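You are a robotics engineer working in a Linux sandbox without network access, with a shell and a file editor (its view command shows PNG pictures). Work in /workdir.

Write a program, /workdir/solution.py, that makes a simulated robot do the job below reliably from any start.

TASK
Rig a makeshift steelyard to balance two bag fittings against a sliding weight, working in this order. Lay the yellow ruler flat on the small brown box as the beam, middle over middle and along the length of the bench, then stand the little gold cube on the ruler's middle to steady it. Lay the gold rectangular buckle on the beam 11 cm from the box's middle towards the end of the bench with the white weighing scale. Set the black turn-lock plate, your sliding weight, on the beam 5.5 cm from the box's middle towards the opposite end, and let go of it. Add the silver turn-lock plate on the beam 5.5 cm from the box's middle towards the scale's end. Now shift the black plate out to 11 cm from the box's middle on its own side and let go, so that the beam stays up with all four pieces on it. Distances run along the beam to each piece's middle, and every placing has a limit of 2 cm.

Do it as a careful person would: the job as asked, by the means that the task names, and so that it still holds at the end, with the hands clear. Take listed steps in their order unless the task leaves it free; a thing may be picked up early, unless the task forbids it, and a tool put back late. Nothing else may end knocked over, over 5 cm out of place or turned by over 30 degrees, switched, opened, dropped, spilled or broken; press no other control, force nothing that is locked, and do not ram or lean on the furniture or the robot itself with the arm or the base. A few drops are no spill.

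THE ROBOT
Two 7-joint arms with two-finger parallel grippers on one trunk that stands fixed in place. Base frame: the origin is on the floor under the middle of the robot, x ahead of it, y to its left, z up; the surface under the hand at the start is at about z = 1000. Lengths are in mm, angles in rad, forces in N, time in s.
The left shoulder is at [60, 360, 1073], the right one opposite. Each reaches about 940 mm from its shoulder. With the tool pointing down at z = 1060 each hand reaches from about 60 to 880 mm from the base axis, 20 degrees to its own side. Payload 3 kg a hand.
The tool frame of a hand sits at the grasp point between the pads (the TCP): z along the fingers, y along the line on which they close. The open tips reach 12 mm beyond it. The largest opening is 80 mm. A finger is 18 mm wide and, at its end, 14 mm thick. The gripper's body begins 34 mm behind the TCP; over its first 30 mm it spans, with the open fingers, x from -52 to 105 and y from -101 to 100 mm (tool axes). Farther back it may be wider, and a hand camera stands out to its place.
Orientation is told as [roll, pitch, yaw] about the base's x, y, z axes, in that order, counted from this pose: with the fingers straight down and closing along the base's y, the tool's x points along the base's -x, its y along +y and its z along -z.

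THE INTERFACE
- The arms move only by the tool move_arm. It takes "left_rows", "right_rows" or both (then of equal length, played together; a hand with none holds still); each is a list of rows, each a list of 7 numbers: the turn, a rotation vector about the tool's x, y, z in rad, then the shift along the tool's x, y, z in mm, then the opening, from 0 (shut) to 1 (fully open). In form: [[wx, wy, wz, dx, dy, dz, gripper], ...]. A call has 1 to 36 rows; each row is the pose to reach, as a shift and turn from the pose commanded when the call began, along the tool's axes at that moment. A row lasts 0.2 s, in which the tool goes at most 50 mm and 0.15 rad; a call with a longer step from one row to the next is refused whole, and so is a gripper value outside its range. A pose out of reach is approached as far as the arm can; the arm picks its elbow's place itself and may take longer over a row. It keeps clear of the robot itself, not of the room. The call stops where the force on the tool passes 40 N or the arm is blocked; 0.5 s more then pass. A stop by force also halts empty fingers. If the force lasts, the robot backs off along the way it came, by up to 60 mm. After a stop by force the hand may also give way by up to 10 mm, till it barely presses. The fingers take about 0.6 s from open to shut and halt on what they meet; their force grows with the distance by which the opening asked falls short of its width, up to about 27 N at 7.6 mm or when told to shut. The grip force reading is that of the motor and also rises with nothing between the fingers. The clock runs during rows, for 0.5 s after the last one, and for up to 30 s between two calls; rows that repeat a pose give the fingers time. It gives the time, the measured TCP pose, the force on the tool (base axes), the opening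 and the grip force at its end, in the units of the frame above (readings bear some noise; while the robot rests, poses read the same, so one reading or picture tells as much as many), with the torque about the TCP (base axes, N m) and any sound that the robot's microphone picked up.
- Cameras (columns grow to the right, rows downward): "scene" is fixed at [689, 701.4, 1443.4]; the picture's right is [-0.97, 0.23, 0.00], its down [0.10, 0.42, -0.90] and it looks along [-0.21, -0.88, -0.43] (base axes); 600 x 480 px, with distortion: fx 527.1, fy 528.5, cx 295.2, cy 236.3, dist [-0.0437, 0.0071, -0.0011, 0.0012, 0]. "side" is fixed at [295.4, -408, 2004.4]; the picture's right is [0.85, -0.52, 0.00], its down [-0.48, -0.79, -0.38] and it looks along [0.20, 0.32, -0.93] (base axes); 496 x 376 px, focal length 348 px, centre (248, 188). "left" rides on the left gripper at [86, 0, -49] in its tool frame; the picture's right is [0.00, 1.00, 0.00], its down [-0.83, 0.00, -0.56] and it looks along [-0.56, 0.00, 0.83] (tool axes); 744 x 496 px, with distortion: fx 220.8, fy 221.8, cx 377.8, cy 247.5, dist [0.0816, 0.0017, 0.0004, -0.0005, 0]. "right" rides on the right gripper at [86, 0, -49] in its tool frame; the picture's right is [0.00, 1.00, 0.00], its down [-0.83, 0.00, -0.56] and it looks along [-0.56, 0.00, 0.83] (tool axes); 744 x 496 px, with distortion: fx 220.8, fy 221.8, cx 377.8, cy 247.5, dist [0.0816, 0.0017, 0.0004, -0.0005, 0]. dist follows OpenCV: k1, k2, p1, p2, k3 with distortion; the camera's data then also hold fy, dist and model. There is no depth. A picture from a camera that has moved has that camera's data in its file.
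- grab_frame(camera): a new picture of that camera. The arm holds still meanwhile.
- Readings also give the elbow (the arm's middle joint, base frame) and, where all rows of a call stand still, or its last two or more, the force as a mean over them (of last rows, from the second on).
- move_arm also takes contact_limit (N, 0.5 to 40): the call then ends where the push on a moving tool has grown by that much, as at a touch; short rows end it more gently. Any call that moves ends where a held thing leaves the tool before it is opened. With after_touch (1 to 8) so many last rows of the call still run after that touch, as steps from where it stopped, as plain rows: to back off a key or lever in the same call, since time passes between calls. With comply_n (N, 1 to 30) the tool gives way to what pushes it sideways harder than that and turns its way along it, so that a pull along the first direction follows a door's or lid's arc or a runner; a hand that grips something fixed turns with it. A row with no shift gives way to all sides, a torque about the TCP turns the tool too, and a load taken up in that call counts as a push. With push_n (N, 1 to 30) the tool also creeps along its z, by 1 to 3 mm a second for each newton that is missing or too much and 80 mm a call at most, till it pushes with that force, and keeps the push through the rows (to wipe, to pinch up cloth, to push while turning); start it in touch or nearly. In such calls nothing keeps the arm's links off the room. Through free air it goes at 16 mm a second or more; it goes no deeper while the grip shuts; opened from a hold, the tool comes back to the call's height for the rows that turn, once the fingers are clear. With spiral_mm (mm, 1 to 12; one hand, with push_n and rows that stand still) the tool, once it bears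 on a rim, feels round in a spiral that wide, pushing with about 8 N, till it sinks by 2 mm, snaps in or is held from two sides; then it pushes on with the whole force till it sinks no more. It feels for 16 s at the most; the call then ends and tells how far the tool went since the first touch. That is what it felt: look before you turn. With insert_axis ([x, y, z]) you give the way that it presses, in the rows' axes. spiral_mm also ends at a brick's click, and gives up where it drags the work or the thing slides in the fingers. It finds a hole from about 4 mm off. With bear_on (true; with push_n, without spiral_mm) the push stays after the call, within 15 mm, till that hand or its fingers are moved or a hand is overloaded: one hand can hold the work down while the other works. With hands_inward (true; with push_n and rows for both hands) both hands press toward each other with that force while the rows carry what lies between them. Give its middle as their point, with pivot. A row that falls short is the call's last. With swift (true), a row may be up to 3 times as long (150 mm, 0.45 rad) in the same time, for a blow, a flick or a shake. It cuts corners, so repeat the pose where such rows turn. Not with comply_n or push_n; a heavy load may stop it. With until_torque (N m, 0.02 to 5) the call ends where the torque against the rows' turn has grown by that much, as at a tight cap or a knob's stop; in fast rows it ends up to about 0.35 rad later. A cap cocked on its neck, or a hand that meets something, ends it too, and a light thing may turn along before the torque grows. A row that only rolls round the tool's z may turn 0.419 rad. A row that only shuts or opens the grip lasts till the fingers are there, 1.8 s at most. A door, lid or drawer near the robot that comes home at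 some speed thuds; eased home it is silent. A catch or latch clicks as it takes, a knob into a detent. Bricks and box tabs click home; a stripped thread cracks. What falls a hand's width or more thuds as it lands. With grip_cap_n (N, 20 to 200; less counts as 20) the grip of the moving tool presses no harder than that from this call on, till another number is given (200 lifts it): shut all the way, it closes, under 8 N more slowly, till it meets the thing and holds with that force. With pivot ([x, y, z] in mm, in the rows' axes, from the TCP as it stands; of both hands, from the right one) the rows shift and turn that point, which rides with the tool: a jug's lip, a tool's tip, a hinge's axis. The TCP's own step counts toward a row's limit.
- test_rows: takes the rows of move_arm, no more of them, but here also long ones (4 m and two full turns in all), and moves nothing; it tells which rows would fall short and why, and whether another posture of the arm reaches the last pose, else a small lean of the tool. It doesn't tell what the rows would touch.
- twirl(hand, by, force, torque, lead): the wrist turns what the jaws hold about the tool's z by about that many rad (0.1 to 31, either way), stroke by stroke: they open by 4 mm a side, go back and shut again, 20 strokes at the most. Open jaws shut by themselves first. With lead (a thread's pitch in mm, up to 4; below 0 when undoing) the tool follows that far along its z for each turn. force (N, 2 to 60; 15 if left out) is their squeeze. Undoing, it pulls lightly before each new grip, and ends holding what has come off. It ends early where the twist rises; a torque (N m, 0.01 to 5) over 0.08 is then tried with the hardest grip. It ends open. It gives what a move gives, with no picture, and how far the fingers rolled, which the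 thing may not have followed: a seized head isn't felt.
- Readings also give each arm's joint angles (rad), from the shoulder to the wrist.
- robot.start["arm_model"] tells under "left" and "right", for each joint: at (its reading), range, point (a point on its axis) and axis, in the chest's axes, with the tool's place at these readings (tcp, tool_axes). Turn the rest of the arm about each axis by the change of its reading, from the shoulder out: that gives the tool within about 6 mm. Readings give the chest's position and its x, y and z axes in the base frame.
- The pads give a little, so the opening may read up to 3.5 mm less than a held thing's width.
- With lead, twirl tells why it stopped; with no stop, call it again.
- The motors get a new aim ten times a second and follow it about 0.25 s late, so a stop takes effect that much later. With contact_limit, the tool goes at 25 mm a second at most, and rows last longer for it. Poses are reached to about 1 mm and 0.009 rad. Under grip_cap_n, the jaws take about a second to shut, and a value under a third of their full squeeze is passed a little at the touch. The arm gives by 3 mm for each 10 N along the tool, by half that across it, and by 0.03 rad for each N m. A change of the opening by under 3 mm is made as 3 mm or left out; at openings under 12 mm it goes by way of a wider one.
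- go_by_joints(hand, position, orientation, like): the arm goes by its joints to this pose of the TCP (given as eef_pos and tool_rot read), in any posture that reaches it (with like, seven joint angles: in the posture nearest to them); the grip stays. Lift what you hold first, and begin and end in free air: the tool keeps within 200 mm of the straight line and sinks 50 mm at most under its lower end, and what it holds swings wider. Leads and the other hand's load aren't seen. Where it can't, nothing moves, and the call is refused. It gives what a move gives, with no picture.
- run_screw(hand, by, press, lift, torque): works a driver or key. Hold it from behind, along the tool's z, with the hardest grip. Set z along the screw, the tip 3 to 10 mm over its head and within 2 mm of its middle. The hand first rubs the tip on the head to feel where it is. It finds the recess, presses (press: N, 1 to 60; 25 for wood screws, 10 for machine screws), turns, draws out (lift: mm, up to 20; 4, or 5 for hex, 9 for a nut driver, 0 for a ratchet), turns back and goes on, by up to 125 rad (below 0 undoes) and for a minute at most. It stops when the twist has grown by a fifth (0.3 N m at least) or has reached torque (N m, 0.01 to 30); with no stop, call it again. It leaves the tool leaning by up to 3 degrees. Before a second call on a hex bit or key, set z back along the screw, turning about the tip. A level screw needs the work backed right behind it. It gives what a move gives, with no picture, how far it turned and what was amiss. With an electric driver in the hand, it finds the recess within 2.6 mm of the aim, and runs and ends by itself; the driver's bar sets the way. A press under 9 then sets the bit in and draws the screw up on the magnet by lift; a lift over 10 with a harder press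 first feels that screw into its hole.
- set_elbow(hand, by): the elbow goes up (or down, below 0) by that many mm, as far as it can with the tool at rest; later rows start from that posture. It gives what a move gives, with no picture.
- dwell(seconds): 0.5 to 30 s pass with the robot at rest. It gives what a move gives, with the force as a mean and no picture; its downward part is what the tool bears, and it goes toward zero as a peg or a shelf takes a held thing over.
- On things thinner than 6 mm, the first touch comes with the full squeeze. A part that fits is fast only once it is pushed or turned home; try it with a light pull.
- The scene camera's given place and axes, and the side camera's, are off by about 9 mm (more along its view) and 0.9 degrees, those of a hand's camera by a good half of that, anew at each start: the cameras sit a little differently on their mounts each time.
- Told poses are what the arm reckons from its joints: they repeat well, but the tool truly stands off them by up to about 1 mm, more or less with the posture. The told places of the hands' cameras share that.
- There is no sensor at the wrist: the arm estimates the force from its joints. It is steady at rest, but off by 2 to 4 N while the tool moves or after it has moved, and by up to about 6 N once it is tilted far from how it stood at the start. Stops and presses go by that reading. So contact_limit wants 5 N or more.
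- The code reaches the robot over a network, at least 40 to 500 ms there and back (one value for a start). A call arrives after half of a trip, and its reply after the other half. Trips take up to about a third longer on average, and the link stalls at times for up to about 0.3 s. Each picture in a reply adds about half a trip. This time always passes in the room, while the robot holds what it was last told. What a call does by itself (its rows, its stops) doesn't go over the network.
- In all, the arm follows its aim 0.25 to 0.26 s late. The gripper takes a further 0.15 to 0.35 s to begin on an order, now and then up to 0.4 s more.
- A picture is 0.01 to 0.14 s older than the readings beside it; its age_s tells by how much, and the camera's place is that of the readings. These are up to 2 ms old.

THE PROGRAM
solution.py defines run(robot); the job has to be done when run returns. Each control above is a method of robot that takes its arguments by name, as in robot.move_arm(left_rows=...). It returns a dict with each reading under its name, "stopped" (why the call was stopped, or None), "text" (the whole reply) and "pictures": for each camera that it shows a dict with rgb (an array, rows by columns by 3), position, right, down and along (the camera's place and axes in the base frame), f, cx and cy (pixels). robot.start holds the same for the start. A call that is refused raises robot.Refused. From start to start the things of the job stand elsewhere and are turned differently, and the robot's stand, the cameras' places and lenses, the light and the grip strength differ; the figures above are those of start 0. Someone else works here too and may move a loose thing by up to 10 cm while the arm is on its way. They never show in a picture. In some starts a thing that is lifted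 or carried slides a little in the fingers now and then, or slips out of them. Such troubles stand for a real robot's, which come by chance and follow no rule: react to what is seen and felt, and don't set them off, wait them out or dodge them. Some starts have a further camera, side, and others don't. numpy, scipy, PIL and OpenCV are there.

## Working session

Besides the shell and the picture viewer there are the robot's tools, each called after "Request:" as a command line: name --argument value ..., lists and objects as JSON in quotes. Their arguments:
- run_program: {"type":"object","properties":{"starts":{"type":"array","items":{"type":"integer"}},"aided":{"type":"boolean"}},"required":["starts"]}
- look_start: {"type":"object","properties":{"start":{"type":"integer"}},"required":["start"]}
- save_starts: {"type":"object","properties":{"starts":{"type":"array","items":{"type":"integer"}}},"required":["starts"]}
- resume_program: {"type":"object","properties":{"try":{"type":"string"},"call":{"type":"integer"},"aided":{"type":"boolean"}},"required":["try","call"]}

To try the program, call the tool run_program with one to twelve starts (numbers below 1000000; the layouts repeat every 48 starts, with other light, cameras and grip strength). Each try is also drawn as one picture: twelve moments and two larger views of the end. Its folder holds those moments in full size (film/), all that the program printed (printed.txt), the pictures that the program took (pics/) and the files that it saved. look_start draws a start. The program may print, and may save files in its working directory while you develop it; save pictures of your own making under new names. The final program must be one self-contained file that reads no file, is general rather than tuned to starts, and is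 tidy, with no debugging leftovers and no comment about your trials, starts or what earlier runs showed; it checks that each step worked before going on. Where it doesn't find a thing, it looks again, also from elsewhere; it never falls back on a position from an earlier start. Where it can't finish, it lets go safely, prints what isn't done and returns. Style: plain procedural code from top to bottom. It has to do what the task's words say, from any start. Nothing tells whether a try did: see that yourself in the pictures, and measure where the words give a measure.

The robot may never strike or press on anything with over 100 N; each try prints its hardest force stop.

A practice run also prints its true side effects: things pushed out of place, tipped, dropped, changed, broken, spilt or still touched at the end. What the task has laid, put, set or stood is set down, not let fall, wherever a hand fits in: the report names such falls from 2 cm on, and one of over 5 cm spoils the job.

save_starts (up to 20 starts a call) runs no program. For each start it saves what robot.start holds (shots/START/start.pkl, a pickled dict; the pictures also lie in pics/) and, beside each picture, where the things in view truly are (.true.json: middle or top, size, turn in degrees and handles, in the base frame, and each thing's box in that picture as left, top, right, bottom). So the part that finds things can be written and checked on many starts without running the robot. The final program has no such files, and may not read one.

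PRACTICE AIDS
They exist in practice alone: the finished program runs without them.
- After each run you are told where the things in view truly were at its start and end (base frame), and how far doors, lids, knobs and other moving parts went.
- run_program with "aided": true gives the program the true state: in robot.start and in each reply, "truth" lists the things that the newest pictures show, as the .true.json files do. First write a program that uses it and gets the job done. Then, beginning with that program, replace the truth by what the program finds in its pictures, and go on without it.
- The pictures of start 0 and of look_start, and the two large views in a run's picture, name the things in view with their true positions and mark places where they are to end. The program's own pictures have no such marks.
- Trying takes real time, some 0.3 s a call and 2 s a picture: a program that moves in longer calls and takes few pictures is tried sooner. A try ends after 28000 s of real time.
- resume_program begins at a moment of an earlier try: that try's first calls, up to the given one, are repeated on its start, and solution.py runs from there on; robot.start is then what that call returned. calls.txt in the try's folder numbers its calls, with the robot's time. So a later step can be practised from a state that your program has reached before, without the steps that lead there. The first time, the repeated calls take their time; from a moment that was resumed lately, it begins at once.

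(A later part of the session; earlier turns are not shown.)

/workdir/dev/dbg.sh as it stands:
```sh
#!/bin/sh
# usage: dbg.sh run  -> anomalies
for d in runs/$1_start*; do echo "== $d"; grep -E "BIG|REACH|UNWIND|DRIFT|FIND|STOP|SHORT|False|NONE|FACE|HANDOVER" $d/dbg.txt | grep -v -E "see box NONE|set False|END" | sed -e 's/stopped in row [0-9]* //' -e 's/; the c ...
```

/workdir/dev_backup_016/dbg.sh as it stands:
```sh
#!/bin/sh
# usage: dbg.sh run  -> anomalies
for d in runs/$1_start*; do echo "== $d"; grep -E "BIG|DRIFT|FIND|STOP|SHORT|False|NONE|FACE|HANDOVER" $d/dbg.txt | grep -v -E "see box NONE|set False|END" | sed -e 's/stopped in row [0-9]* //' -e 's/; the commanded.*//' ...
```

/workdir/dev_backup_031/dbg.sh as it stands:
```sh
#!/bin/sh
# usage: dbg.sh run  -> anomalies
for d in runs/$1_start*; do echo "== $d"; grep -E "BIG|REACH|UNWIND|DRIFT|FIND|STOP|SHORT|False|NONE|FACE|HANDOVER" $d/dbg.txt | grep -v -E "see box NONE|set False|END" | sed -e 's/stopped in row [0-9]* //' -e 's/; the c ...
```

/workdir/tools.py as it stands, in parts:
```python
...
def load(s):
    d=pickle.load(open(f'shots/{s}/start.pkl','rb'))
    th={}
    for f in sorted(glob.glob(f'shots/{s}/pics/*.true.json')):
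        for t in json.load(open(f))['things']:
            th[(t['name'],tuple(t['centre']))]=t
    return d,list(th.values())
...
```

Request:
run_program --starts '[200,201,202,203,204,205,206,207,208,209,210,211]' --aided true

```text
start 200: the program ran to its end; ended at 556 s after 220 calls; force stops 0; side effects: none; picture: runs/040_start200/film.png
truly, at the start (base frame, mm): ruler middle [695.0, -144.0, 1001.0], turned -90.0 degrees; small brown box middle [570.0, 100.0, 1035.0], turned -90.0 degrees; letter die middle [452.0, -265.0, 1011.0], turned 142.0 degrees; buckle middle [641.0, 308.0, 1002.0], turned -146.0 degrees; turn-lock plate middle [490.0, 350.0, 1008.0], turned -90.0 degrees; turn-lock plate middle [410.0, 110.0, 1008.0], turned -90.0 degrees; order sheet middle [870.0, -170.0, 1000.0], its own corners [[792.0, -335.0, 1000.0], [999.0, -298.0, 1000.0], [948.0, -6.0, 1000.0], [741.0, -42.0, 1000.0]], 100% lying open; counting scale tare key middle [453.0, 638.0, 1050.0], slid to -0.0 (shut 0.0, open 2.0); sample key middle [453.0, 666.0, 1050.0], slid to -0.0 (shut 0.0, open 2.0)
truly, at the end (base frame, mm): ruler middle [569.0, 102.0, 1071.0], turned -91.0 degrees; small brown box middle [569.0, 100.0, 1035.0], turned -90.0 degrees; letter die middle [569.0, 100.0, 1084.0], turned 0.0 degrees; buckle middle [569.0, 211.0, 1075.0], turned -91.0 degrees; turn-lock plate middle [571.0, -8.0, 1081.0], turned -90.0 degrees; turn-lock plate middle [570.0, 157.0, 1081.0], turned -90.0 degrees; counting scale tare key middle [453.0, 638.0, 1050.0], slid to -0.0 (shut 0.0, open 2.0); parcel tape roll middle [520.0, -650.0, 1072.0], turned 91.0 degrees; sample key middle [453.0, 666.0, 1050.0], slid to -0.0 (shut 0.0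, open 2.0); parcel tape roll middle [520.0, -650.0, 1024.0], turned 37.0 degrees; lid middle [670.0, -730.0, 1222.0], turned -90.0 degrees; eyelet box middle [635.0, 750.0, 1170.0], turned -87.0 degrees; parcel tape roll middle [671.0, -621.0, 1072.0], turned -71.0 degrees; zip stop box middle [635.0, 750.0, 1126.0], turned -93.0 degrees; small tape roll middle [450.0, -821.0, 1081.0], turned -90.0 degrees; counting scale pan middle [608.0, 770.0, 1099.0], slid to 0.5 (shut -2.0, open 12.0)
truly, parts that move: counting scale tare key slides from 0 (shut) to 2 (open) mm: -0 at the start, -0 to -0 on the way, -0 at the end; sample key slides from 0 (shut) to 2 (open) mm: -0 at the start, -0 to -0 on the way, -0 at the end; counting scale pan slides from -2 (shut) to 12 (open) mm: 0.5 at the start, 0.5 to 0.5 on the way, 0.5 at the end
The silver plate was not picked up; looking for it again.
Done: the beam is up with all four pieces in their places.

start 201: the program ran to its end; ended at 638 s after 238 calls; force stops 0; side effects: none; picture: runs/040_start201/film.png
truly, at the start (base frame, mm): ruler middle [606.0, -528.0, 1001.0], turned -90.0 degrees; small brown box middle [670.0, -50.0, 1035.0], turned -90.0 degrees; letter die middle [605.0, -182.0, 1011.0], turned 72.0 degrees; buckle middle [716.0, 146.0, 1002.0], turned 136.0 degrees; turn-lock plate middle [590.0, 200.0, 1008.0], turned -90.0 degrees; turn-lock plate middle [510.0, -40.0, 1008.0], turned -90.0 degrees; counting scale tare key middle [553.0, 488.0, 1050.0], slid to -0.0 (shut 0.0, open 2.0)
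truly, at the end (base frame, mm): ruler middle [669.0, -49.0, 1071.0], turned 90.0 degrees; small brown box middle [670.0, -50.0, 1035.0], turned -90.0 degrees; letter die middle [668.0, -50.0, 1084.0], turned 90.0 degrees; buckle middle [667.0, 59.0, 1075.0], turned 90.0 degrees; turn-lock plate middle [667.0, -161.0, 1081.0], turned -91.0 degrees; turn-lock plate middle [669.0, 3.0, 1081.0], turned 90.0 degrees; counting scale pan middle [708.0, 620.0, 1099.0], slid to 0.5 (shut -2.0, open 12.0); counting scale middle [680.0, 620.0, 1040.0], turned -90.0 degrees; parcel tape roll middle [620.0, -800.0, 1072.0], turned 91.0 degrees
truly, parts that move: counting scale tare key slides from 0 (shut) to 2 (open) mm: -0 at the start, -0 to -0 on the way, -0 at the end; counting scale pan slides from -2 (shut) to 12 (open) mm: 0.5 at the start, 0.5 to 0.5 on the way, 0.5 at the end; sample key slides from 0 (shut) to 2 (open) mm: -0 at the start, -0 to -0 on the way, -0 at the end
The silver plate was not picked up; looking for it again.
The silver plate could not be placed and was put back.
Done: the beam is up with all four pieces in their places.

start 202: the program ran to its end; ended at 845 s after 345 calls; force stops 0; side effects: none; picture: runs/040_start202/film.png
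truly, at the start (base frame, mm): ruler middle [660.0, -241.0, 1001.0], turned -90.0 degrees; small brown box middle [720.0, 0.0, 1035.0], turned -90.0 degrees; letter die middle [612.0, -364.0, 1011.0], turned -142.0 degrees; buckle middle [548.0, -50.0, 1002.0], turned 169.0 degrees; turn-lock plate middle [640.0, 250.0, 1008.0], turned -90.0 degrees; turn-lock plate middle [560.0, 10.0, 1008.0], turned -90.0 degrees
truly, at the end (base frame, mm): ruler middle [720.0, -1.0, 1071.0], turned -90.0 degrees; small brown box middle [720.0, 0.0, 1035.0], turned -90.0 degrees; letter die middle [720.0, -1.0, 1084.0], turned -90.0 degrees; buckle middle [717.0, 108.0, 1075.0], turned 91.0 degrees; turn-lock plate middle [723.0, -110.0, 1081.0], turned -90.0 degrees; turn-lock plate middle [719.0, 55.0, 1081.0], turned -90.0 degrees; counting scale tare key middle [603.0, 538.0, 1050.0], slid to -0.0 (shut 0.0, open 2.0); sample key middle [603.0, 566.0, 1050.0], slid to -0.0 (shut 0.0, open 2.0); parcel tape roll middle [670.0, -750.0, 1072.0], turned 91.0 degrees; eyelet box middle [785.0, 650.0, 1170.0], turned -87.0 degrees; counting scale pan middle [758.0, 670.0, 1099.0], slid to 0.5 (shut -2.0, open 12.0); zip stop box middle [785.0, 650.0, 1126.0], turned -93.0 degrees; parcel tape roll middle [670.0, -750.0, 1024.0], turned 37.0 degrees
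truly, parts that move: counting scale tare key slides from 0 (shut) to 2 (open) mm: -0 at the start, -0 to -0 on the way, -0 at the end; sample key slides from 0 (shut) to 2 (open) mm: -0 at the start, -0 to -0 on the way, -0 at the end; counting scale pan slides from -2 (shut) to 12 (open) mm: 0.5 at the start, 0.5 to 0.5 on the way, 0.5 at the end
The buckle fell from the fingers; looking for it.
The cube fell from the fingers; looking for it.
The ruler fell from the fingers; looking for it.
The ruler fell from the fingers; looking for it.
The silver plate fell from the fingers; looking for it.
Done: the beam is up with all four pieces in their places.

start 203: the program ran to its end; ended at 416 s after 174 calls; force stops 0; side effects: none; picture: runs/040_start203/film.png
truly, at the start (base frame, mm): ruler middle [618.0, -243.0, 1001.0], turned -90.0 degrees; small brown box middle [570.0, 100.0, 1035.0], turned -90.0 degrees; letter die middle [688.0, -307.0, 1011.0], turned 176.0 degrees; buckle middle [547.0, 354.0, 1002.0], turned -153.0 degrees; turn-lock plate middle [490.0, 350.0, 1008.0], turned -90.0 degrees; turn-lock plate middle [410.0, 110.0, 1008.0], turned -90.0 degrees; counting scale tare key middle [453.0, 638.0, 1050.0], slid to -0.0 (shut 0.0, open 2.0); sample key middle [453.0, 666.0, 1050.0], slid to -0.0 (shut 0.0, open 2.0); eyelet box middle [635.0, 750.0, 1170.0], turned -87.0 degrees; zip stop box middle [635.0, 750.0, 1126.0], turned -93.0 degrees; counting scale pan middle [608.0, 770.0, 1099.0], slid to 0.5 (shut -2.0, open 12.0)
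truly, at the end (base frame, mm): ruler middle [571.0, 100.0, 1071.0], turned -90.0 degrees; small brown box middle [570.0, 100.0, 1035.0], turned -90.0 degrees; letter die middle [572.0, 101.0, 1084.0], turned 0.0 degrees; buckle middle [570.0, 209.0, 1075.0], turned -90.0 degrees; turn-lock plate middle [570.0, -9.0, 1081.0], turned -91.0 degrees; turn-lock plate middle [571.0, 155.0, 1081.0], turned -90.0 degrees; parcel tape roll middle [520.0, -650.0, 1072.0], turned 91.0 degrees; parcel tape roll middle [520.0, -650.0, 1024.0], turned 37.0 degrees; lid middle [670.0, -730.0, 1222.0], turned -90.0 degrees; eyelet box middle [635.0, 750.0, 1170.0], turned -87.0 degrees; parcel tape roll middle [671.0, -621.0, 1072.0], turned -71.0 degrees; zip stop box middle [635.0, 750.0, 1126.0], turned -93.0 degrees; small tape roll middle [450.0, -821.0, 1081.0], turned -90.0 degrees; counting scale pan middle [608.0, 770.0, 1099.0], slid to 0.5 (shut -2.0, open 12.0); steel flask middle [670.0, -730.0, 1116.0], turned -90.0 degrees; parcel tape roll middle [670.0, -621.0, 1024.0], turned -82.0 degrees
truly, parts that move: counting scale tare key slides from 0 (shut) to 2 (open) mm: -0 at the start, -0 to -0 on the way, -0 at the end; sample key slides from 0 (shut) to 2 (open) mm: -0 at the start, -0 to -0 on the way, -0 at the end; counting scale pan slides from -2 (shut) to 12 (open) mm: 0.5 at the start, 0.5 to 0.5 on the way, 0.5 at the end
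The silver plate fell from the fingers; looking for it.
The buckle fell from the fingers; looking for it.
Done: the beam is up with all four pieces in their places.

start 204: the program ran to its end; ended at 733 s after 281 calls; force stops 0; side effects: none; picture: runs/040_start204/film.png
truly, at the start (base frame, mm): ruler middle [626.0, -269.0, 1001.0], turned -90.0 degrees; small brown box middle [670.0, 0.0, 1035.0], turned -90.0 degrees; letter die middle [801.0, -26.0, 1011.0], turned 104.0 degrees; buckle middle [472.0, 206.0, 1002.0], turned -35.0 degrees; turn-lock plate middle [590.0, 250.0, 1008.0], turned -90.0 degrees; turn-lock plate middle [510.0, 10.0, 1008.0], turned -90.0 degrees; order sheet middle [970.0, -270.0, 1000.0], its own corners [[892.0, -435.0, 1000.0], [1099.0, -398.0, 1000.0], [1048.0, -106.0, 1000.0], [841.0, -142.0, 1000.0]], 100% lying open; counting scale tare key middle [553.0, 538.0, 1050.0], slid to -0.0 (shut 0.0, open 2.0); sample key middle [553.0, 566.0, 1050.0], slid to -0.0 (shut 0.0, open 2.0)
truly, at the end (base frame, mm): ruler middle [670.0, 0.0, 1071.0], turned -91.0 degrees; small brown box middle [669.0, 0.0, 1035.0], turned -90.0 degrees; letter die middle [670.0, 0.0, 1084.0], turned -1.0 degrees; buckle middle [671.0, 112.0, 1075.0], turned -91.0 degrees; turn-lock plate middle [668.0, -112.0, 1081.0], turned 88.0 degrees; turn-lock plate middle [671.0, 53.0, 1081.0], turned 89.0 degrees; eyelet box middle [735.0, 650.0, 1170.0], turned -87.0 degrees; parcel tape roll middle [620.0, -750.0, 1072.0], turned 91.0 degrees; counting scale pan middle [708.0, 670.0, 1099.0], slid to 0.5 (shut -2.0, open 12.0); zip stop box middle [735.0, 650.0, 1126.0], turned -93.0 degrees; counting scale middle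 [680.0, 670.0, 1040.0], turned -90.0 degrees; parcel tape roll middle [620.0, -750.0, 1024.0], turned 37.0 degrees
truly, parts that move: counting scale tare key slides from 0 (shut) to 2 (open) mm: -0 at the start, -0 to -0 on the way, -0 at the end; sample key slides from 0 (shut) to 2 (open) mm: -0 at the start, -0 to -0 on the way, -0 at the end; counting scale pan slides from -2 (shut) to 12 (open) mm: 0.5 at the start, 0.5 to 0.5 on the way, 0.5 at the end
The black plate was not picked up; looking for it again.
Done: the beam is up with all four pieces in their places.

start 205: the program ran to its end; ended at 622 s after 262 calls; force stops 0; side effects: none; picture: runs/040_start205/film.png
truly, at the start (base frame, mm): ruler middle [750.0, -194.0, 1001.0], turned -90.0 degrees; small brown box middle [620.0, 0.0, 1035.0], turned -90.0 degrees; letter die middle [711.0, -395.0, 1011.0], turned 140.0 degrees; buckle middle [584.0, -95.0, 1002.0], turned -58.0 degrees; turn-lock plate middle [540.0, 250.0, 1008.0], turned -90.0 degrees; turn-lock plate middle [460.0, 10.0, 1008.0], turned -90.0 degrees; parcel tape roll middle [721.0, -721.0, 1072.0], turned -71.0 degrees; parcel tape roll middle [570.0, -750.0, 1072.0], turned 91.0 degrees; counting scale tare key middle [503.0, 538.0, 1050.0], slid to -0.0 (shut 0.0, open 2.0)
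truly, at the end (base frame, mm): ruler middle [620.0, 1.0, 1071.0], turned -91.0 degrees; small brown box middle [620.0, 0.0, 1035.0], turned -90.0 degrees; letter die middle [621.0, -1.0, 1084.0], turned -90.0 degrees; buckle middle [621.0, 111.0, 1075.0], turned -92.0 degrees; turn-lock plate middle [621.0, -111.0, 1081.0], turned -91.0 degrees; turn-lock plate middle [619.0, 55.0, 1081.0], turned -90.0 degrees; eyelet box middle [685.0, 650.0, 1170.0], turned -87.0 degrees; zip stop box middle [685.0, 650.0, 1126.0], turned -93.0 degrees; counting scale pan middle [658.0, 670.0, 1099.0], slid to 0.5 (shut -2.0, open 12.0); parcel tape roll middle [570.0, -750.0, 1072.0], turned 91.0 degrees; counting scale middle [630.0, 670.0, 1040.0], turned -90.0 degrees; parcel tape roll middle [570.0, -750.0, 1024.0], turned 37.0 degrees; parcel tape roll middle [721.0, -721.0, 1072.0], turned -71.0 degrees
truly, parts that move: counting scale tare key slides from 0 (shut) to 2 (open) mm: -0 at the start, -0 to -0 on the way, -0 at the end; sample key slides from 0 (shut) to 2 (open) mm: -0 at the start, -0 to -0 on the way, -0 at the end; counting scale pan slides from -2 (shut) to 12 (open) mm: 0.5 at the start, 0.5 to 0.5 on the way, 0.5 at the end
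The black plate fell from the fingers; looking for it.
The cube fell from the fingers; looking for it.
The ruler fell from the fingers; looking for it.
The buckle was not picked up; looking for it again.
The buckle fell from the fingers; looking for it.
The black plate fell from the fingers; looking for it.
The silver plate fell from the fingers; looking for it.
Done: the beam is up with all four pieces in their places.

start 206: the program ran to its end; ended at 436 s after 148 calls; force stops 0; side effects: none; picture: runs/040_start206/film.png
truly, at the start (base frame, mm): ruler middle [566.0, -286.0, 1001.0], turned -90.0 degrees; small brown box middle [670.0, 100.0, 1035.0], turned -90.0 degrees; letter die middle [522.0, -108.0, 1011.0], turned 131.0 degrees; buckle middle [594.0, 86.0, 1002.0], turned 47.0 degrees; turn-lock plate middle [590.0, 350.0, 1008.0], turned -90.0 degrees; turn-lock plate middle [510.0, 110.0, 1008.0], turned -90.0 degrees; counting scale tare key middle [553.0, 638.0, 1050.0], slid to -0.0 (shut 0.0, open 2.0); sample key middle [553.0, 666.0, 1050.0], slid to -0.0 (shut 0.0, open 2.0)
truly, at the end (base frame, mm): ruler middle [671.0, 98.0, 1071.0], turned -90.0 degrees; small brown box middle [670.0, 100.0, 1035.0], turned -90.0 degrees; letter die middle [671.0, 99.0, 1084.0], turned 0.0 degrees; buckle middle [675.0, 210.0, 1075.0], turned 90.0 degrees; turn-lock plate middle [674.0, -9.0, 1081.0], turned 90.0 degrees; turn-lock plate middle [675.0, 157.0, 1081.0], turned -90.0 degrees; parcel tape roll middle [620.0, -650.0, 1072.0], turned 91.0 degrees; parcel tape roll middle [620.0, -650.0, 1024.0], turned 37.0 degrees; small tape roll middle [550.0, -821.0, 1081.0], turned -90.0 degrees; lid middle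 [770.0, -730.0, 1222.0], turned -90.0 degrees; tape stand middle [550.0, -830.0, 1057.0], turned -90.0 degrees; parcel tape roll middle [771.0, -621.0, 1072.0], turned -71.0 degrees
truly, parts that move: counting scale tare key slides from 0 (shut) to 2 (open) mm: -0 at the start, -0 to -0 on the way, -0 at the end; sample key slides from 0 (shut) to 2 (open) mm: -0 at the start, -0 to -0 on the way, -0 at the end; counting scale pan slides from -2 (shut) to 12 (open) mm: 0.5 at the start, 0.5 to 0.5 on the way, 0.5 at the end
Done: the beam is up with all four pieces in their places.

start 207: the program ran to its end; ended at 651 s after 266 calls; force stops 0; side effects: none; picture: runs/040_start207/film.png
truly, at the start (base frame, mm): ruler middle [541.0, -284.0, 1001.0], turned -90.0 degrees; small brown box middle [670.0, 0.0, 1035.0], turned -90.0 degrees; letter die middle [585.0, -46.0, 1011.0], turned -172.0 degrees; buckle middle [666.0, 99.0, 1002.0], turned 33.0 degrees; turn-lock plate middle [590.0, 250.0, 1008.0], turned -90.0 degrees; turn-lock plate middle [510.0, 10.0, 1008.0], turned -90.0 degrees
truly, at the end (base frame, mm): ruler middle [672.0, 1.0, 1071.0], turned -90.0 degrees; small brown box middle [670.0, 0.0, 1035.0], turned -90.0 degrees; letter die middle [671.0, 1.0, 1084.0], turned 0.0 degrees; buckle middle [672.0, 112.0, 1075.0], turned 90.0 degrees; turn-lock plate middle [672.0, -111.0, 1081.0], turned -90.0 degrees; turn-lock plate middle [671.0, 56.0, 1081.0], turned -90.0 degrees; counting scale tare key middle [553.0, 538.0, 1050.0], slid to -0.0 (shut 0.0, open 2.0); parcel tape roll middle [620.0, -750.0, 1072.0], turned 91.0 degrees; counting scale pan middle [708.0, 670.0, 1099.0], slid to 0.5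 (shut -2.0, open 12.0); zip stop box middle [735.0, 650.0, 1126.0], turned -93.0 degrees; counting scale middle [680.0, 670.0, 1040.0], turned -90.0 degrees; parcel tape roll middle [620.0, -750.0, 1024.0], turned 37.0 degrees
truly, parts that move: counting scale tare key slides from 0 (shut) to 2 (open) mm: -0 at the start, -0 to -0 on the way, -0 at the end; sample key slides from 0 (shut) to 2 (open) mm: -0 at the start, -0 to -0 on the way, -0 at the end; counting scale pan slides from -2 (shut) to 12 (open) mm: 0.5 at the start, 0.5 to 0.5 on the way, 0.5 at the end
Done: the beam is up with all four pieces in their places.

start 208: the program ran to its end; ended at 1272 s after 487 calls; force stops 0; side effects: none; picture: runs/040_start208/film.png
truly, at the start (base frame, mm): ruler middle [541.0, -224.0, 1001.0], turned -90.0 degrees; small brown box middle [670.0, 0.0, 1035.0], turned -90.0 degrees; letter die middle [640.0, -315.0, 1011.0], turned -117.0 degrees; buckle middle [515.0, 321.0, 1002.0], turned -39.0 degrees; turn-lock plate middle [590.0, 250.0, 1008.0], turned -90.0 degrees; turn-lock plate middle [510.0, 10.0, 1008.0], turned -90.0 degrees; counting scale tare key middle [553.0, 538.0, 1050.0], slid to -0.0 (shut 0.0, open 2.0); sample key middle [553.0, 566.0, 1050.0], slid to -0.0 (shut 0.0, open 2.0)
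truly, at the end (base frame, mm): ruler middle [672.0, 3.0, 1071.0], turned -91.0 degrees; small brown box middle [672.0, 2.0, 1035.0], turned -89.0 degrees; letter die middle [672.0, 2.0, 1084.0], turned 89.0 degrees; buckle middle [673.0, 110.0, 1075.0], turned -91.0 degrees; turn-lock plate middle [671.0, -108.0, 1081.0], turned 90.0 degrees; turn-lock plate middle [671.0, 57.0, 1081.0], turned -91.0 degrees; parcel tape roll middle [620.0, -750.0, 1072.0], turned 91.0 degrees; parcel tape roll middle [620.0, -750.0, 1024.0], turned 37.0 degrees
truly, parts that move: counting scale tare key slides from 0 (shut) to 2 (open) mm: -0 at the start, -0 to -0 on the way, -0 at the end; sample key slides from 0 (shut) to 2 (open) mm: -0 at the start, -0 to -0 on the way, -0 at the end; counting scale pan slides from -2 (shut) to 12 (open) mm: 0.5 at the start, 0.5 to 0.5 on the way, 0.5 at the end
The buckle fell from the fingers; looking for it.
The silver plate fell from the fingers; looking for it.
The cube fell from the fingers; looking for it.
The black plate was not picked up; looking for it again.
The cube fell from the fingers; looking for it.
The cube fell from the fingers; looking for it.
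The black plate fell from the fingers; looking for it.
The black plate was not picked up; looking for it again.
Done: the beam is up with all four pieces in their places.

start 209: the program ran to its end; ended at 838 s after 359 calls; force stops 0; side effects: none; picture: runs/040_start209/film.png
truly, at the start (base frame, mm): ruler middle [632.0, -209.0, 1001.0], turned -90.0 degrees; small brown box middle [720.0, 0.0, 1035.0], turned -90.0 degrees; letter die middle [751.0, -169.0, 1011.0], turned 7.0 degrees; buckle middle [563.0, 242.0, 1002.0], turned 53.0 degrees; turn-lock plate middle [640.0, 250.0, 1008.0], turned -90.0 degrees; turn-lock plate middle [560.0, 10.0, 1008.0], turned -90.0 degrees; counting scale tare key middle [603.0, 538.0, 1050.0], slid to -0.0 (shut 0.0, open 2.0); sample key middle [603.0, 566.0, 1050.0], slid to -0.0 (shut 0.0, open 2.0)
truly, at the end (base frame, mm): ruler middle [722.0, 3.0, 1071.0], turned -90.0 degrees; small brown box middle [722.0, 0.0, 1035.0], turned -90.0 degrees; letter die middle [723.0, 0.0, 1084.0], turned -90.0 degrees; buckle middle [723.0, 109.0, 1075.0], turned 90.0 degrees; turn-lock plate middle [727.0, -110.0, 1081.0], turned -89.0 degrees; turn-lock plate middle [722.0, 56.0, 1081.0], turned -89.0 degrees; parcel tape roll middle [670.0, -750.0, 1072.0], turned 91.0 degrees
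truly, parts that move: counting scale tare key slides from 0 (shut) to 2 (open) mm: -0 at the start, -0 to -0 on the way, -0 at the end; sample key slides from 0 (shut) to 2 (open) mm: -0 at the start, -0 to -0 on the way, -0 at the end; counting scale pan slides from -2 (shut) to 12 (open) mm: 0.5 at the start, 0.5 to 0.5 on the way, 0.5 at the end
The buckle fell from the fingers; looking for it.
The ruler fell from the fingers; looking for it.
The silver plate fell from the fingers; looking for it.
Done: the beam is up with all four pieces in their places.

start 210: the program ran to its end; ended at 535 s after 191 calls; force stops 0; side effects: none; picture: runs/040_start210/film.png
truly, at the start (base frame, mm): ruler middle [478.0, -339.0, 1001.0], turned -90.0 degrees; small brown box middle [570.0, 100.0, 1035.0], turned -90.0 degrees; letter die middle [603.0, -159.0, 1011.0], turned 69.0 degrees; buckle middle [646.0, 157.0, 1002.0], turned 106.0 degrees; turn-lock plate middle [490.0, 350.0, 1008.0], turned -90.0 degrees; turn-lock plate middle [410.0, 110.0, 1008.0], turned -90.0 degrees; order sheet middle [870.0, -170.0, 1000.0], its own corners [[792.0, -335.0, 1000.0], [999.0, -298.0, 1000.0], [948.0, -6.0, 1000.0], [741.0, -42.0, 1000.0]], 100% lying open
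truly, at the end (base frame, mm): ruler middle [570.0, 98.0, 1071.0], turned 90.0 degrees; small brown box middle [570.0, 100.0, 1035.0], turned -90.0 degrees; letter die middle [569.0, 99.0, 1084.0], turned 90.0 degrees; buckle middle [569.0, 211.0, 1075.0], turned 90.0 degrees; turn-lock plate middle [573.0, -10.0, 1081.0], turned -90.0 degrees; turn-lock plate middle [571.0, 156.0, 1081.0], turned -90.0 degrees; parcel tape roll middle [520.0, -650.0, 1072.0], turned 91.0 degrees; parcel tape roll middle [520.0, -650.0, 1024.0], turned 37.0 degrees; lid middle [670.0, -730.0, 1222.0], turned -90.0 degrees; parcel tape roll middle [671.0, -621.0, 1072.0], turned -71.0 degrees; small tape roll middle [450.0, -821.0, 1081.0], turned -90.0 degrees; steel flask middle [670.0, -730.0, 1116.0], turned -90.0 degrees; parcel tape roll middle [670.0, -621.0, 1024.0], turned -82.0 degrees; tape stand middle [450.0, -830.0, 1057.0], turned -90.0 degrees
truly, parts that move: counting scale tare key slides from 0 (shut) to 2 (open) mm: -0 at the start, -0 to -0 on the way, -0 at the end; sample key slides from 0 (shut) to 2 (open) mm: -0 at the start, -0 to -0 on the way, -0 at the end; counting scale pan slides from -2 (shut) to 12 (open) mm: 0.5 at the start, 0.5 to 0.5 on the way, 0.5 at the end
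The ruler was not picked up; looking for it again.
The black plate was not picked up; looking for it again.
Done: the beam is up with all four pieces in their places.

start 211: the program ran to its end; ended at 482 s after 193 calls; force stops 0; side effects: none; picture: runs/040_start211/film.png
truly, at the start (base frame, mm): ruler middle [790.0, -276.0, 1001.0], turned -90.0 degrees; small brown box middle [670.0, 50.0, 1035.0], turned -90.0 degrees; letter die middle [583.0, -84.0, 1011.0], turned -157.0 degrees; buckle middle [508.0, -51.0, 1002.0], turned 135.0 degrees; turn-lock plate middle [590.0, 300.0, 1008.0], turned -90.0 degrees; turn-lock plate middle [510.0, 60.0, 1008.0], turned -90.0 degrees; counting scale tare key middle [553.0, 588.0, 1050.0], slid to -0.0 (shut 0.0, open 2.0); order sheet middle [970.0, -220.0, 1000.0], its own corners [[892.0, -385.0, 1000.0], [1099.0, -348.0, 1000.0], [1048.0, -56.0, 1000.0], [841.0, -92.0, 1000.0]], 100% lying open; sample key middle [553.0, 616.0, 1050.0], slid to -0.0 (shut 0.0, open 2.0)
truly, at the end (base frame, mm): ruler middle [670.0, 50.0, 1071.0], turned -90.0 degrees; small brown box middle [670.0, 50.0, 1035.0], turned -90.0 degrees; letter die middle [669.0, 50.0, 1084.0], turned -90.0 degrees; buckle middle [669.0, 161.0, 1075.0], turned 90.0 degrees; turn-lock plate middle [670.0, -60.0, 1081.0], turned -91.0 degrees; turn-lock plate middle [673.0, 104.0, 1081.0], turned 89.0 degrees; parcel tape roll middle [620.0, -700.0, 1072.0], turned 91.0 degrees; parcel tape roll middle [620.0, -700.0, 1024.0], turned 37.0 degrees; counting scale middle [680.0, 720.0, 1040.0], turned -90.0 degrees; small tape roll middle [550.0, -871.0, 1081.0], turned -90.0 degrees
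truly, parts that move: counting scale tare key slides from 0 (shut) to 2 (open) mm: -0 at the start, -0 to -0 on the way, -0 at the end; sample key slides from 0 (shut) to 2 (open) mm: -0 at the start, -0 to -0 on the way, -0 at the end; counting scale pan slides from -2 (shut) to 12 (open) mm: 0.5 at the start, 0.5 to 0.5 on the way, 0.5 at the end
The silver plate was not picked up; looking for it again.
Done: the beam is up with all four pieces in their places.
```

```bash
cd /workdir; dev/dbg.sh 040 | grep -v -E "plate NONE|DRIFT True|ruler NONE" | cut -c1-120 | head -120; for d in runs/040_*; do echo $d $(grep -c "PLAN " $d/dbg.txt) $(grep -c -E "release ruler \([0-9 -]* 107" $d/dbg.txt) $(grep PLANT $d/dbg.txt | cut -c14-); done
```

```text
== runs/040_start200
 78.8 check False silver plate moved
 78.8 pick False w 37.6 silver plate (403 171 1000 y94) err 0 1 0 a1
 78.8 FIND silver plate [ 403. 171. 1000.] true [ 403 170 1000 0]
 183.3 #18 see ruler (695 -78 1000 y90) err 0 66 0 a1 BIG fit 0.40 0.5s
 245.1 FIND buckle [ 544. 183. 1000.] true [ 543 184 1000 0]
== runs/040_start201
 218.4 FIND cube [ 617. 3. 1000.] true [ 618 2 1000 0]
 267.2 pick True w 5.2 h 0.5 silver plate (618 46 1000 y167) err 2 -1 0 a26 BIG
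 278.2 release silver plate (489 39 1001 y89) err -1 -1 0 a25 BIG ruler tilt 0.0
 486.6 check False silver plate moved
 486.6 pick False w 23.2 silver plate (489 40 1000 y64) err -1 0 0 a0
 486.6 FIND silver plate [ 489. 40. 1000.] true [ 490 40 1000 0]
 520.1 REACH right an: row 11 (row 11: joint 1 at its end (1 is at the shoulder); short by 20.0 mm and 0.0 rad)
 524.3 REACH right an: row 1 (row 1: joint 1 at its end (1 is at the shoulder); short by 22.0 mm and 0.0 rad)
 525.2 TRAVEL SHORT right [ 648.3 3.6 1107.3 1.57 -0. ] [ 668.32 4.2 1116.5 1.58 0. ]
 541.8 UNWIND right [ 2.868 -0.538 -1.632 1.236 -0.555 1.831 -0.052] [ 491.7 40.8 1300. 1.12 0. ]
 541.8 UNWIND -> None [-0.087, -0.548, -0.239, 1.998, -0.127, 1.674, -0.305]
== runs/040_start202
93.8 SLIP
 101.0 FIND buckle [ 777. 122. 1036.] true [ 784 126 1000 0]
129.4 SLIP
 134.6 FIND cube [ 612. -365. 1040.] true [ 613 -369 1000 0]
193.7 SLIP
 200.8 FIND ruler [ 664. -1. 1092.] true [ 636 0 1000 0]
245.8 SLIP
 250.4 FIND ruler [ 656. -81. 1093.] true [ 621 -6 1000 0]
 319.6 #38 see cube NONE 
 319.6 FACE tipped False cube (612 -369 1000 y56) err -1 0 0 a0
 346.2 FIND buckle [ 784. 125. 1000.] true [ 784 126 1000 0]
 367.5 #43 see buckle NONE 
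513.0 SLIP
 518.7 FIND silver plate [ 653. -130. 1050.] true [ 692 -123 1000 0]
 624.4 #65 see ruler (539 112 1000 y89) err 0 -98 0 a-1 BIG fit 0.46 0.4s
== runs/040_start203
87.0 SLIP
 94.4 FIND silver plate [ 631. 248. 1047.] true [ 613 237 1000 0]
169.9 SLIP
 174.9 FIND buckle [ 578. 370. 1068.] true [ 564 362 1000 0]
 204.2 #22 see ruler (618 -235 1000 y89) err 0 8 0 a0 BIG fit 0.54 0.9s
== runs/040_start204
 213.2 #18 see ruler (626 -178 1000 y90) err 0 91 0 a0 BIG fit 0.38 2.1s
 269.4 FIND buckle [ 624. 78. 1000.] true [ 625 77 1000 0]
 353.3 pick True w 5.0 h 0.5 black plate (730 86 1000 y219) err -1 1 0 a24 BIG
 365.3 release black plate (821 239 1001 y89) err 1 1 1 a25 BIG ruler tilt 0.0
 514.2 #43 see ruler (791 -37 1000 y89) err 1 83 0 a1 BIG fit 0.43 0.8s
 613.2 check False black plate moved
 613.2 pick False w 23.2 black plate (821 238 1000 y64) err 1 0 0 a-1
 613.2 FIND black plate [ 821. 238. 1000.] true [ 820 238 1000 0]
== runs/040_start205
86.1 SLIP
 92.7 FIND black plate [ 547. 171. 1050.] true [ 544 187 1000 0]
160.6 SLIP
 167.3 FIND cube [ 566. -178. 1046.] true [ 592 -219 1000 0]
196.2 SLIP
 203.5 FIND ruler [ 623. 0. 1092.] true [ 649 -1 1070 0]
 250.3 pick True w 44.2 h 0.8 buckle (590 -133 1000 y157) err 1 2 0 a23 BIG
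 262.2 release buckle (441 -120 1001 y90) err 2 0 1 a22 TILT 3 BIG ruler tilt 0.0
 319.4 FACE tipped False cube (593 -218 1000 y34) err 1 1 0 a0
 366.6 check False buckle moved
 366.6 pick False w 53.6 buckle (438 -118 1000 y68) err -1 2 0 a0
 366.6 FIND buckle [ 438. -118. 1000.] true [ 439 -120 1000 0]
405.9 SLIP
 411.4 FIND buckle [ 503. 54. 1070.] true [ 490 19 1000 6]
466.9 SLIP
 472.4 FIND black plate [ 545. 185. 1044.] true [ 542 188 1000 0]
529.0 SLIP
 534.5 FIND silver plate [ 599. 56. 1107.] true [ 569 57 1000 0]
== runs/040_start206
== runs/040_start207
 232.2 FIND buckle [ 667. 98. 1000.] true [ 666 99 1000 0]
== runs/040_start208
91.6 SLIP
 98.4 FIND buckle [ 679. 169. 1044.] true [ 656 191 1000 0]
172.4 SLIP
 178.1 FIND silver plate [ 510. 10. 1044.] true [ 511 14 1000 0]
 207.5 #22 see ruler (541 -137 1000 y89) err 0 87 0 a0 BIG fit 0.39 0.6s
 297.7 REACH left n: row 20 (row 20: joint 1 at its end (1 is at the shoulder); short by 7.0 mm and 0.07 rad)
 304.2 REACH left n: row 1 (row 1: joint 1 at its end (1 is at the shoulder); short by 6.0 mm and 0.07 rad)
 305.5 TRAVEL SHORT left [ 646.3 5.8 1153.8 -0.06 -0.02] [ 645.54 -0.7 1155. -0. 0. ]
 305.5 REACH left n: row 1 (row 1: joint 1 at its end (1 is at the shoulder); short by 16.0 mm and 0.0 rad)
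 309.2 UNWIND left [ 2.859 -0.953 -1.587 1.218 -0.995 1.742 0.925] [ 644.5 8.2 1167.1 -0.06 -0.02]
 309.2 UNWIND -> None [-0.091, -0.546, -0.237, 1.998, -0.12, 1.674, -0.307]
 324.4 FIND black plate [ 736. 53. 1000.] true [ 736 52 1000 0]
407.4 SLIP
 411.9 FIND cube [ 584. -42. 1089.] true [ 623 -30 1000 90]
 485.2 pick False w 23.8 black plate (736 51 1000 y84) err 0 -1 0 a1
 485.2 FIND black plate [ 736. 51. 1000.] true [ 736 52 1000 0]
 595.7 FACE tipped True cube (623 -31 1000 y101) err 0 -1 0 a3 TILT 90
 657.0 FACE tipped True cube (492 -91 1000 y180) err 0 -1 0 a0 TILT 90
681.9 SLIP
 687.3 FIND cube [ 492. -143. 1059.] true [ 449 -117 1000 90]
 689.7 #64 see cube (449 -117 1000 y183) err 0 0 0 a-19 TILT 90 BIG fit 0.40 0.3s
 692.2 #65 see cube (450 -117 1000 y180) err 1 0 0 a-23 TILT 90 BIG fit 0.51 0.2s
 701.1 #67 see cube (449 -117 1000 y179) err 0 0 0 a-24 TILT 90 BIG fit 0.53 0.1s
 705.2 #68 see cube (450 -117 1000 y181) err 1 0 0 a-21 TILT 90 BIG fit 0.54 0.1s
 705.2 FACE tipped True cube (450 -117 1000 y181) err 1 0 0 a-21 TILT 90 BIG
 718.0 #69 see cube (450 -117 1000 y181) err 1 0 0 a-22 TILT 90 BIG fit 0.56 0.1s
 736.9 release cube (492 -268 1012 y179 p-69 r0) err -9 0 11 a0 TILT 90 BIG ruler tilt 0.0
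 741.2 FIND cube [ 492. -268. 1010.] true [ 504 -268 1000 90]
 761.1 FACE tipped True cube (504 -269 1000 y93) err 0 -1 0 a4 TILT 90
 795.0 release cube (491 -268 1012 y179 p-69 r0) err -10 0 9 a0 TILT 160 BIG ruler tilt 0.0
 799.4 FIND cube [ 491. -268. 1010.] true [ 506 -267 1000 180]
 819.4 FACE tipped True cube (506 -268 1000 y270) err 0 -1 0 a0 TILT 180
 850.9 release cube (492 -268 1012 y179 p-69 r0) err -8 0 8 a1 TILT 110 BIG ruler tilt 0.0
 855.3 FIND cube [ 492. -268. 1010.] true [ 503 -269 1000 90]
 875.2 FACE tipped True cube (504 -270 1000 y95) err 1 -1 0 a4 TILT 90
 895.3 pick True w 21.8 h 0.5 cube (502 -269 1000 y91) err 0 0 0 a19 TILT 90 BIG
895.3 SLIP
 899.5 FIND cube [ 502. -246. 1066.] true [ 502 -255 1000 90]
 904.8 #92 see cube (501 -257 1000 y91) err -1 -2 0 a39 TILT 90 BIG fit 0.60 0.2s
 907.1 #93 see cube (501 -256 1000 y91) err -1 -1 0 a39 TILT 90 BIG fit 0.59 0.1s
 916.8 #95 see cube (502 -256 1000 y88) err 0 -1 0 a37 TILT 90 BIG fit 0.49 0.1s
 921.0 #96 see cube (502 -256 1000 y91) err 0 -1 0 a39 TILT 90 BIG fit 0.48 0.1s
 921.0 FACE tipped True cube (502 -256 1000 y91) err 0 -1 0 a39 TILT 90 BIG
 933.9 #97 see cube (501 -255 1000 y88) err -1 0 0 a36 TILT 90 BIG fit 0.56 0.1s
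 955.6 release cube (492 -267 1012 y179 p-69 r0) err -9 1 11 a0 TILT 91 BIG ruler tilt 0.0
 959.8 FIND cube [ 492. -267. 1010.] true [ 503 -267 1000 90]
 979.5 FACE tipped True cube (503 -267 1000 y267) err 0 0 0 a0 TILT 90
1010.8 release cube (491 -268 1012 y179 p-69 r0) err -10 0 10 a0 TILT 20 BIG ruler tilt 0.0
runs/040_start200 16 2 silver plate [ 55. 136. 0.] cube [ -69. -121. 0.] buckle [-26. 82. 0.]
runs/040_start201 16 2 silver plate [-52. 97. 0.] cube [-52. 54. 0.] black plate [ -23. -162. 0.]
runs/040_start202 20 2 buckle [ 58. 123. 0.] cube [ 39. -159. 0.] silver plate [ 65. -107. 0.]
runs/040_start203 9 1 silver plate [ 62. 149. 0.] cube [-47. 140. 0.] buckle [-54. -81. 0.]
runs/040_start204 19 2 black plate [62. 89. 0.] buckle [-46. 79. 0.] silver plate [-55. 132. 0.]
runs/040_start205 15 1 black plate [-62. 91. 0.] buckle [ -32. -134. 0.] cube [ -58. -172. 0.]
runs/040_start206 9 1 black plate [ -62. -156. 0.] buckle [65. 89. 0.] cube [-70. -53. 0.]
runs/040_start207 18 2 silver plate [-66. -92. 0.] black plate [ 21. 187. 0.] cube [ 53. -101. 0.]
runs/040_start208 29 2 buckle [ 47. 133. 0.] black plate [67. 53. 0.] silver plate [ 55. -146. 0.]
runs/040_start209 21 2 black plate [-45. 110. 0.] silver plate [28. 94. 0.] buckle [ 46. -89. 0.]
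runs/040_start210 12 1 black plate [ -39. -108. 0.] buckle [ 68. -122. 0.] cube [ 54. -188. 0.]
runs/040_start211 12 1 black plate [ 28. 144. 0.] silver plate [ -28. -122. 0.] buckle [ -52. -183. 0.]
```

```bash
cd /workdir && python - <<'EOF'
import pickle,glob,numpy as np
np.set_printoptions(linewidth=200,suppress=True)
mx=[]
for f in sorted(glob.glob('runs/02[689]_start*/log2.pkl')+glob.glob('runs/040_start*/log2.pkl')):
    J=pickle.load(open(f,'rb'))['joints']
    out=[]
    for h in ('left','right'):
        q=np.array([j[2] for j in J if j[1]==h])
        out.append('%s j1 %.1f..%.1f j3 %.1f..%.1f'%(h[0],q[:,0].min(),q[:,0].max(),q[:,2].min(),q[:,2].max()))
        mx.append(np.abs(q[:,0]).max())
    if max(mx[-2:])>1.3: print(f.split('/')[1],out)
print(np.round(sorted(mx),1))
for f,h in (('runs/040_start201','right'),('runs/040_start208','left')):
    J=pickle.load(open(f+'/log2.pkl','rb'))['joints']
    print(f,' '.join('%d:%.1f/%.1f'%(j[0],j[2][0],j[2][1]) for j in J if j[1]==h and j[0]<545)[-1500:])
EOF
```

```text
026_start1 ['l j1 0.0..1.3 j3 -0.8..0.2', 'r j1 -0.1..0.9 j3 -0.8..0.2']
026_start6 ['l j1 0.0..0.5 j3 -0.4..0.2', 'r j1 -0.1..1.9 j3 -2.6..0.3']
026_start9 ['l j1 -0.1..2.9 j3 -1.9..0.3', 'r j1 -0.1..0.6 j3 -0.5..0.5']
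028_start120 ['l j1 0.0..1.3 j3 -0.8..0.2', 'r j1 0.1..1.0 j3 -0.7..0.1']
028_start122 ['l j1 0.0..0.5 j3 -0.4..0.3', 'r j1 -0.0..1.6 j3 -1.0..0.2']
029_start159 ['l j1 0.1..1.9 j3 -2.6..0.1', 'r j1 -0.1..1.2 j3 -1.0..0.2']
040_start201 ['l j1 0.1..1.3 j3 -0.7..0.1', 'r j1 -0.1..2.9 j3 -2.0..0.3']
040_start203 ['l j1 -0.0..1.3 j3 -1.0..0.2', 'r j1 0.1..1.9 j3 -2.6..0.0']
040_start204 ['l j1 0.1..1.9 j3 -2.6..0.1', 'r j1 -0.1..1.1 j3 -0.9..0.4']
040_start206 ['l j1 0.0..1.3 j3 -1.1..0.2', 'r j1 0.1..0.8 j3 -0.7..0.1']
040_start207 ['l j1 0.1..1.9 j3 -2.6..0.1', 'r j1 -0.1..1.9 j3 -2.6..0.2']
040_start208 ['l j1 -0.3..2.9 j3 -1.7..0.5', 'r j1 -0.6..1.5 j3 -1.1..0.9']
040_start209 ['l j1 -0.1..2.9 j3 -1.8..0.3', 'r j1 -0.2..1.1 j3 -0.8..0.6']
040_start210 ['l j1 0.0..2.2 j3 -1.4..0.2', 'r j1 -0.2..1.2 j3 -0.7..0.4']
[0.4 0.4 0.5 0.5 0.5 0.5 0.6 0.6 0.6 0.6 0.6 0.6 0.6 0.6 0.6 0.6 0.7 0.7 0.7 0.7 0.7 0.7 0.7 0.7 0.7 0.7 0.7 0.8 0.8 0.8 0.8 0.8 0.8 0.8 0.8 0.8 0.8 0.8 0.8 0.8 0.8 0.9 0.9 0.9 0.9 0.9 0.9 0.9 1.
 1.  1.  1.  1.  1.  1.  1.  1.1 1.1 1.1 1.2 1.2 1.2 1.2 1.2 1.2 1.2 1.3 1.3 1.3 1.3 1.3 1.5 1.6 1.9 1.9 1.9 1.9 1.9 1.9 2.2 2.9 2.9 2.9 2.9]
runs/040_start201 3:-0.0/-0.6 25:0.0/-0.6 28:0.0/0.2 32:0.3/0.4 35:0.4/-0.3 70:0.2/-0.6 118:0.7/-0.3 119:0.7/-0.2 121:0.7/-0.2 124:0.6/-0.0 126:0.6/-0.0 128:0.6/-0.2 131:0.9/0.4 136:0.8/0.4 138:0.8/0.4 141:0.9/0.4 148:0.7/0.3 148:0.7/0.3 154:0.8/0.8 156:0.8/0.9 160:0.8/0.8 162:0.8/0.8 163:0.8/0.8 168:0.4/0.2 170:0.4/0.2 171:0.4/0.2 174:0.4/0.2 177:0.7/0.3 184:0.2/0.1 185:0.2/0.1 189:0.2/0.2 191:0.3/0.2 192:0.3/0.2 194:0.3/0.2 196:0.3/0.1 203:0.6/0.1 204:0.6/0.4 206:0.6/0.4 207:0.6/0.4 209:0.6/0.4 211:0.6/0.4 213:0.6/0.4 218:0.8/0.3 231:0.9/0.3 233:0.9/0.3 258:1.0/0.4 259:1.0/0.4 261:1.0/0.4 265:0.9/0.5 267:0.9/0.5 269:1.0/0.4 273:0.9/0.9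 278:1.0/0.7 280:1.0/0.7 282:1.0/0.9 287:0.8/0.3 306:1.0/0.2 307:1.0/0.2 311:1.0/0.3 313:1.0/0.3 315:1.0/0.2 317:1.0/-0.3 322:1.1/-0.2 324:1.0/-0.2 327:1.0/-0.3 330:0.9/0.4 340:0.7/0.4 342:0.7/0.4 344:0.7/0.4 346:0.7/0.4 348:0.7/0.4 350:0.7/0.4 352:0.7/0.4 353:0.7/0.4 354:0.7/0.4 356:0.7/0.4 358:0.7/0.4 363:0.9/0.4 367:1.0/-0.1 368:1.0/-0.1 372:1.0/-0.0 374:1.0/-0.0 375:1.0/-0.1 378:0.8/0.5 380:0.8/0.5 381:0.8/0.5 383:0.8/0.5 385:0.9/0.4 394:0.6/-0.8 446:1.8/-0.7 448:1.8/-0.7 451:2.0/-0.7 453:2.0/-0.7 456:1.8/-0.6 459:2.3/-0.8 462:2.3/-0.8 464:2.3/-0.8 466:2.3/-0.8 472:2.8/-0.6 480:1.1/-1.0 509:2.7/-0.4 511:2.7/-0.5 515:2.7/-0.5 516:2.7/-0.5 517:2.7/-0.5 518:2.7/-0.5 520:2.7/-0.5 523:2.9/-1.0 524:2.9/-1.0 525:2.9/-1.0 527:2.6/-1.0 529:2.6/-1.0 530:2.7/-1.0 532:2.7/-1.0 534:2.7/-1.0 536:2.6/-1.0 539:2.9/-0.5 541:2.9/-0.5
runs/040_start208 7:0.1/-0.6 11:0.1/0.2 15:0.4/0.4 19:0.4/-0.3 24:0.2/-0.6 78:0.5/-0.3 80:0.5/-0.3 83:0.5/-0.2 86:0.5/-0.2 88:0.5/-0.2 90:0.5/-0.2 91:0.5/-0.3 94:0.6/0.3 96:0.6/0.3 98:0.5/0.3 102:0.6/0.2 105:0.6/0.1 108:0.8/0.4 117:0.5/-0.1 119:0.5/-0.1 123:0.5/0.0 125:0.5/0.0 127:0.5/-0.1 131:0.6/0.6 136:0.6/0.6 138:0.6/0.6 141:0.6/0.6 146:1.1/0.5 153:0.8/-0.9 272:2.0/-0.9 275:2.0/-0.9 278:2.1/-0.9 280:2.1/-0.9 282:2.1/-0.9 285:2.1/-0.9 287:2.0/-0.9 290:2.3/-0.9 294:2.3/-0.9 295:2.3/-0.9 297:2.3/-0.9 302:2.9/-1.0 304:2.9/-1.0 305:2.9/-1.0 306:2.9/-1.0 307:2.9/-1.0 309:2.9/-1.0 321:0.3/0.4 322:0.3/0.4 324:0.3/0.5 332:0.3/0.7 336:0.3/0.6 351:0.0/0.4 353:-0.0/0.3 356:-0.0/0.4 359:-0.0/0.4 360:-0.0/0.4 363:-0.0/-0.1 365:-0.0/-0.1 367:-0.0/-0.1 370:-0.1/-0.2 374:0.2/0.5 388:-0.3/-0.5 485:0.2/0.6 491:0.5/0.7 495:0.5/0.6 505:0.5/0.6 508:0.5/0.6 511:0.5/0.6 513:0.5/0.6 515:0.5/0.6 519:0.1/0.8 524:0.2/0.8 526:0.2/0.8 527:0.2/0.8 530:0.1/0.8 535:0.6/0.4
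```

```bash
cd /workdir && python - <<'EOF'
import pickle,glob,numpy as np
np.set_printoptions(linewidth=200,suppress=True,precision=2)
rows=[]
for f in sorted(glob.glob('runs/02[689]_start*/log2.pkl')+glob.glob('runs/040_start*/log2.pkl')):
    J=pickle.load(open(f,'rb'))['joints']
    for i in range(len(J)-1):
        h=J[i][1]
        if J[i+1][1]!=h:   # last move of this hand before the other one moves: parked
            nxt=[]; started=False
            for j in J[i+1:]:
                if j[1]==h: started=True; nxt.append(j[2])
                elif started: break
            if len(nxt)>3:
                nxt=np.array(nxt); rows.append(list(J[i][2][:3])+[nxt[:,0].max(),nxt[:,2].min()])
R=np.array(rows); R=R[np.argsort(R[:,2])]
print(len(R)); print(R[:40]); print(np.percentile(R[:,2],[10,25,50,75,90])); print(R[40:][R[40:,3]>1.4])
EOF
```

```text
210
[[ 1.   -0.97 -0.73  2.86 -1.87]
 [ 1.06 -1.02 -0.73  1.03 -0.54]
 [ 1.06 -1.03 -0.73  2.87 -1.84]
 [ 0.98 -0.97 -0.73  2.86 -1.82]
 [ 1.16 -1.1  -0.72  2.18 -1.37]
 [ 0.92 -0.93 -0.72  0.96 -0.69]
 [ 0.9  -0.91 -0.72  1.01 -0.67]
 [ 0.92 -0.93 -0.72  1.97 -1.05]
 [ 0.9  -0.91 -0.71  0.79 -0.68]
 [ 0.83 -0.87 -0.71  2.86 -1.66]
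 [ 0.83 -0.86 -0.7   0.7  -0.6 ]
 [ 0.78 -0.83 -0.69  1.89 -2.62]
 [ 0.78 -0.84 -0.69  1.92 -2.64]
 [ 0.76 -0.82 -0.69  1.61 -1.03]
 [ 0.72 -0.8  -0.67  1.01 -0.75]
 [ 0.67 -0.77 -0.66  1.89 -2.62]
 [ 0.66 -0.77 -0.65  0.95 -0.64]
 [ 0.66 -0.77 -0.65  1.92 -2.64]
 [ 0.64 -0.76 -0.64  0.99 -0.69]
 [ 0.63 -0.75 -0.64  1.35 -0.72]
 [ 0.64 -0.76 -0.64  2.79 -1.97]
 [ 0.62 -0.74 -0.64  1.89 -2.62]
 [ 0.62 -0.75 -0.64  1.19 -0.96]
 [ 0.6  -0.73 -0.63  1.22 -0.76]
 [ 0.58 -0.73 -0.62  1.31 -0.79]
 [ 0.58 -0.73 -0.62  0.83 -0.71]
 [ 0.58 -0.73 -0.62  1.15 -0.88]
 [ 0.59 -0.74 -0.62  1.22 -0.99]
 [ 0.58 -0.73 -0.62  1.3  -0.86]
 [ 0.57 -0.72 -0.62  1.01 -0.62]
 [ 0.55 -0.72 -0.61  1.19 -0.83]
 [ 0.54 -0.71 -0.6   0.85 -0.65]
 [ 0.55 -0.72 -0.6   0.91 -0.75]
 [ 0.52 -0.7  -0.59  1.9  -2.63]
 [ 0.52 -0.7  -0.59  0.73 -0.63]
 [ 0.51 -0.7  -0.59  1.13 -0.76]
 [ 0.51 -0.7  -0.59  1.15 -0.73]
 [ 0.5  -0.69 -0.58  1.41 -1.1 ]
 [ 0.47 -0.68 -0.57  1.03 -0.69]
 [ 0.47 -0.68 -0.57  1.15 -0.71]]
[-0.64 -0.51 -0.4  -0.32 -0.25]
[[ 0.42 -0.66 -0.54  1.41 -1.1 ]
 [ 0.27 -0.61 -0.46  1.54 -1.09]]
```

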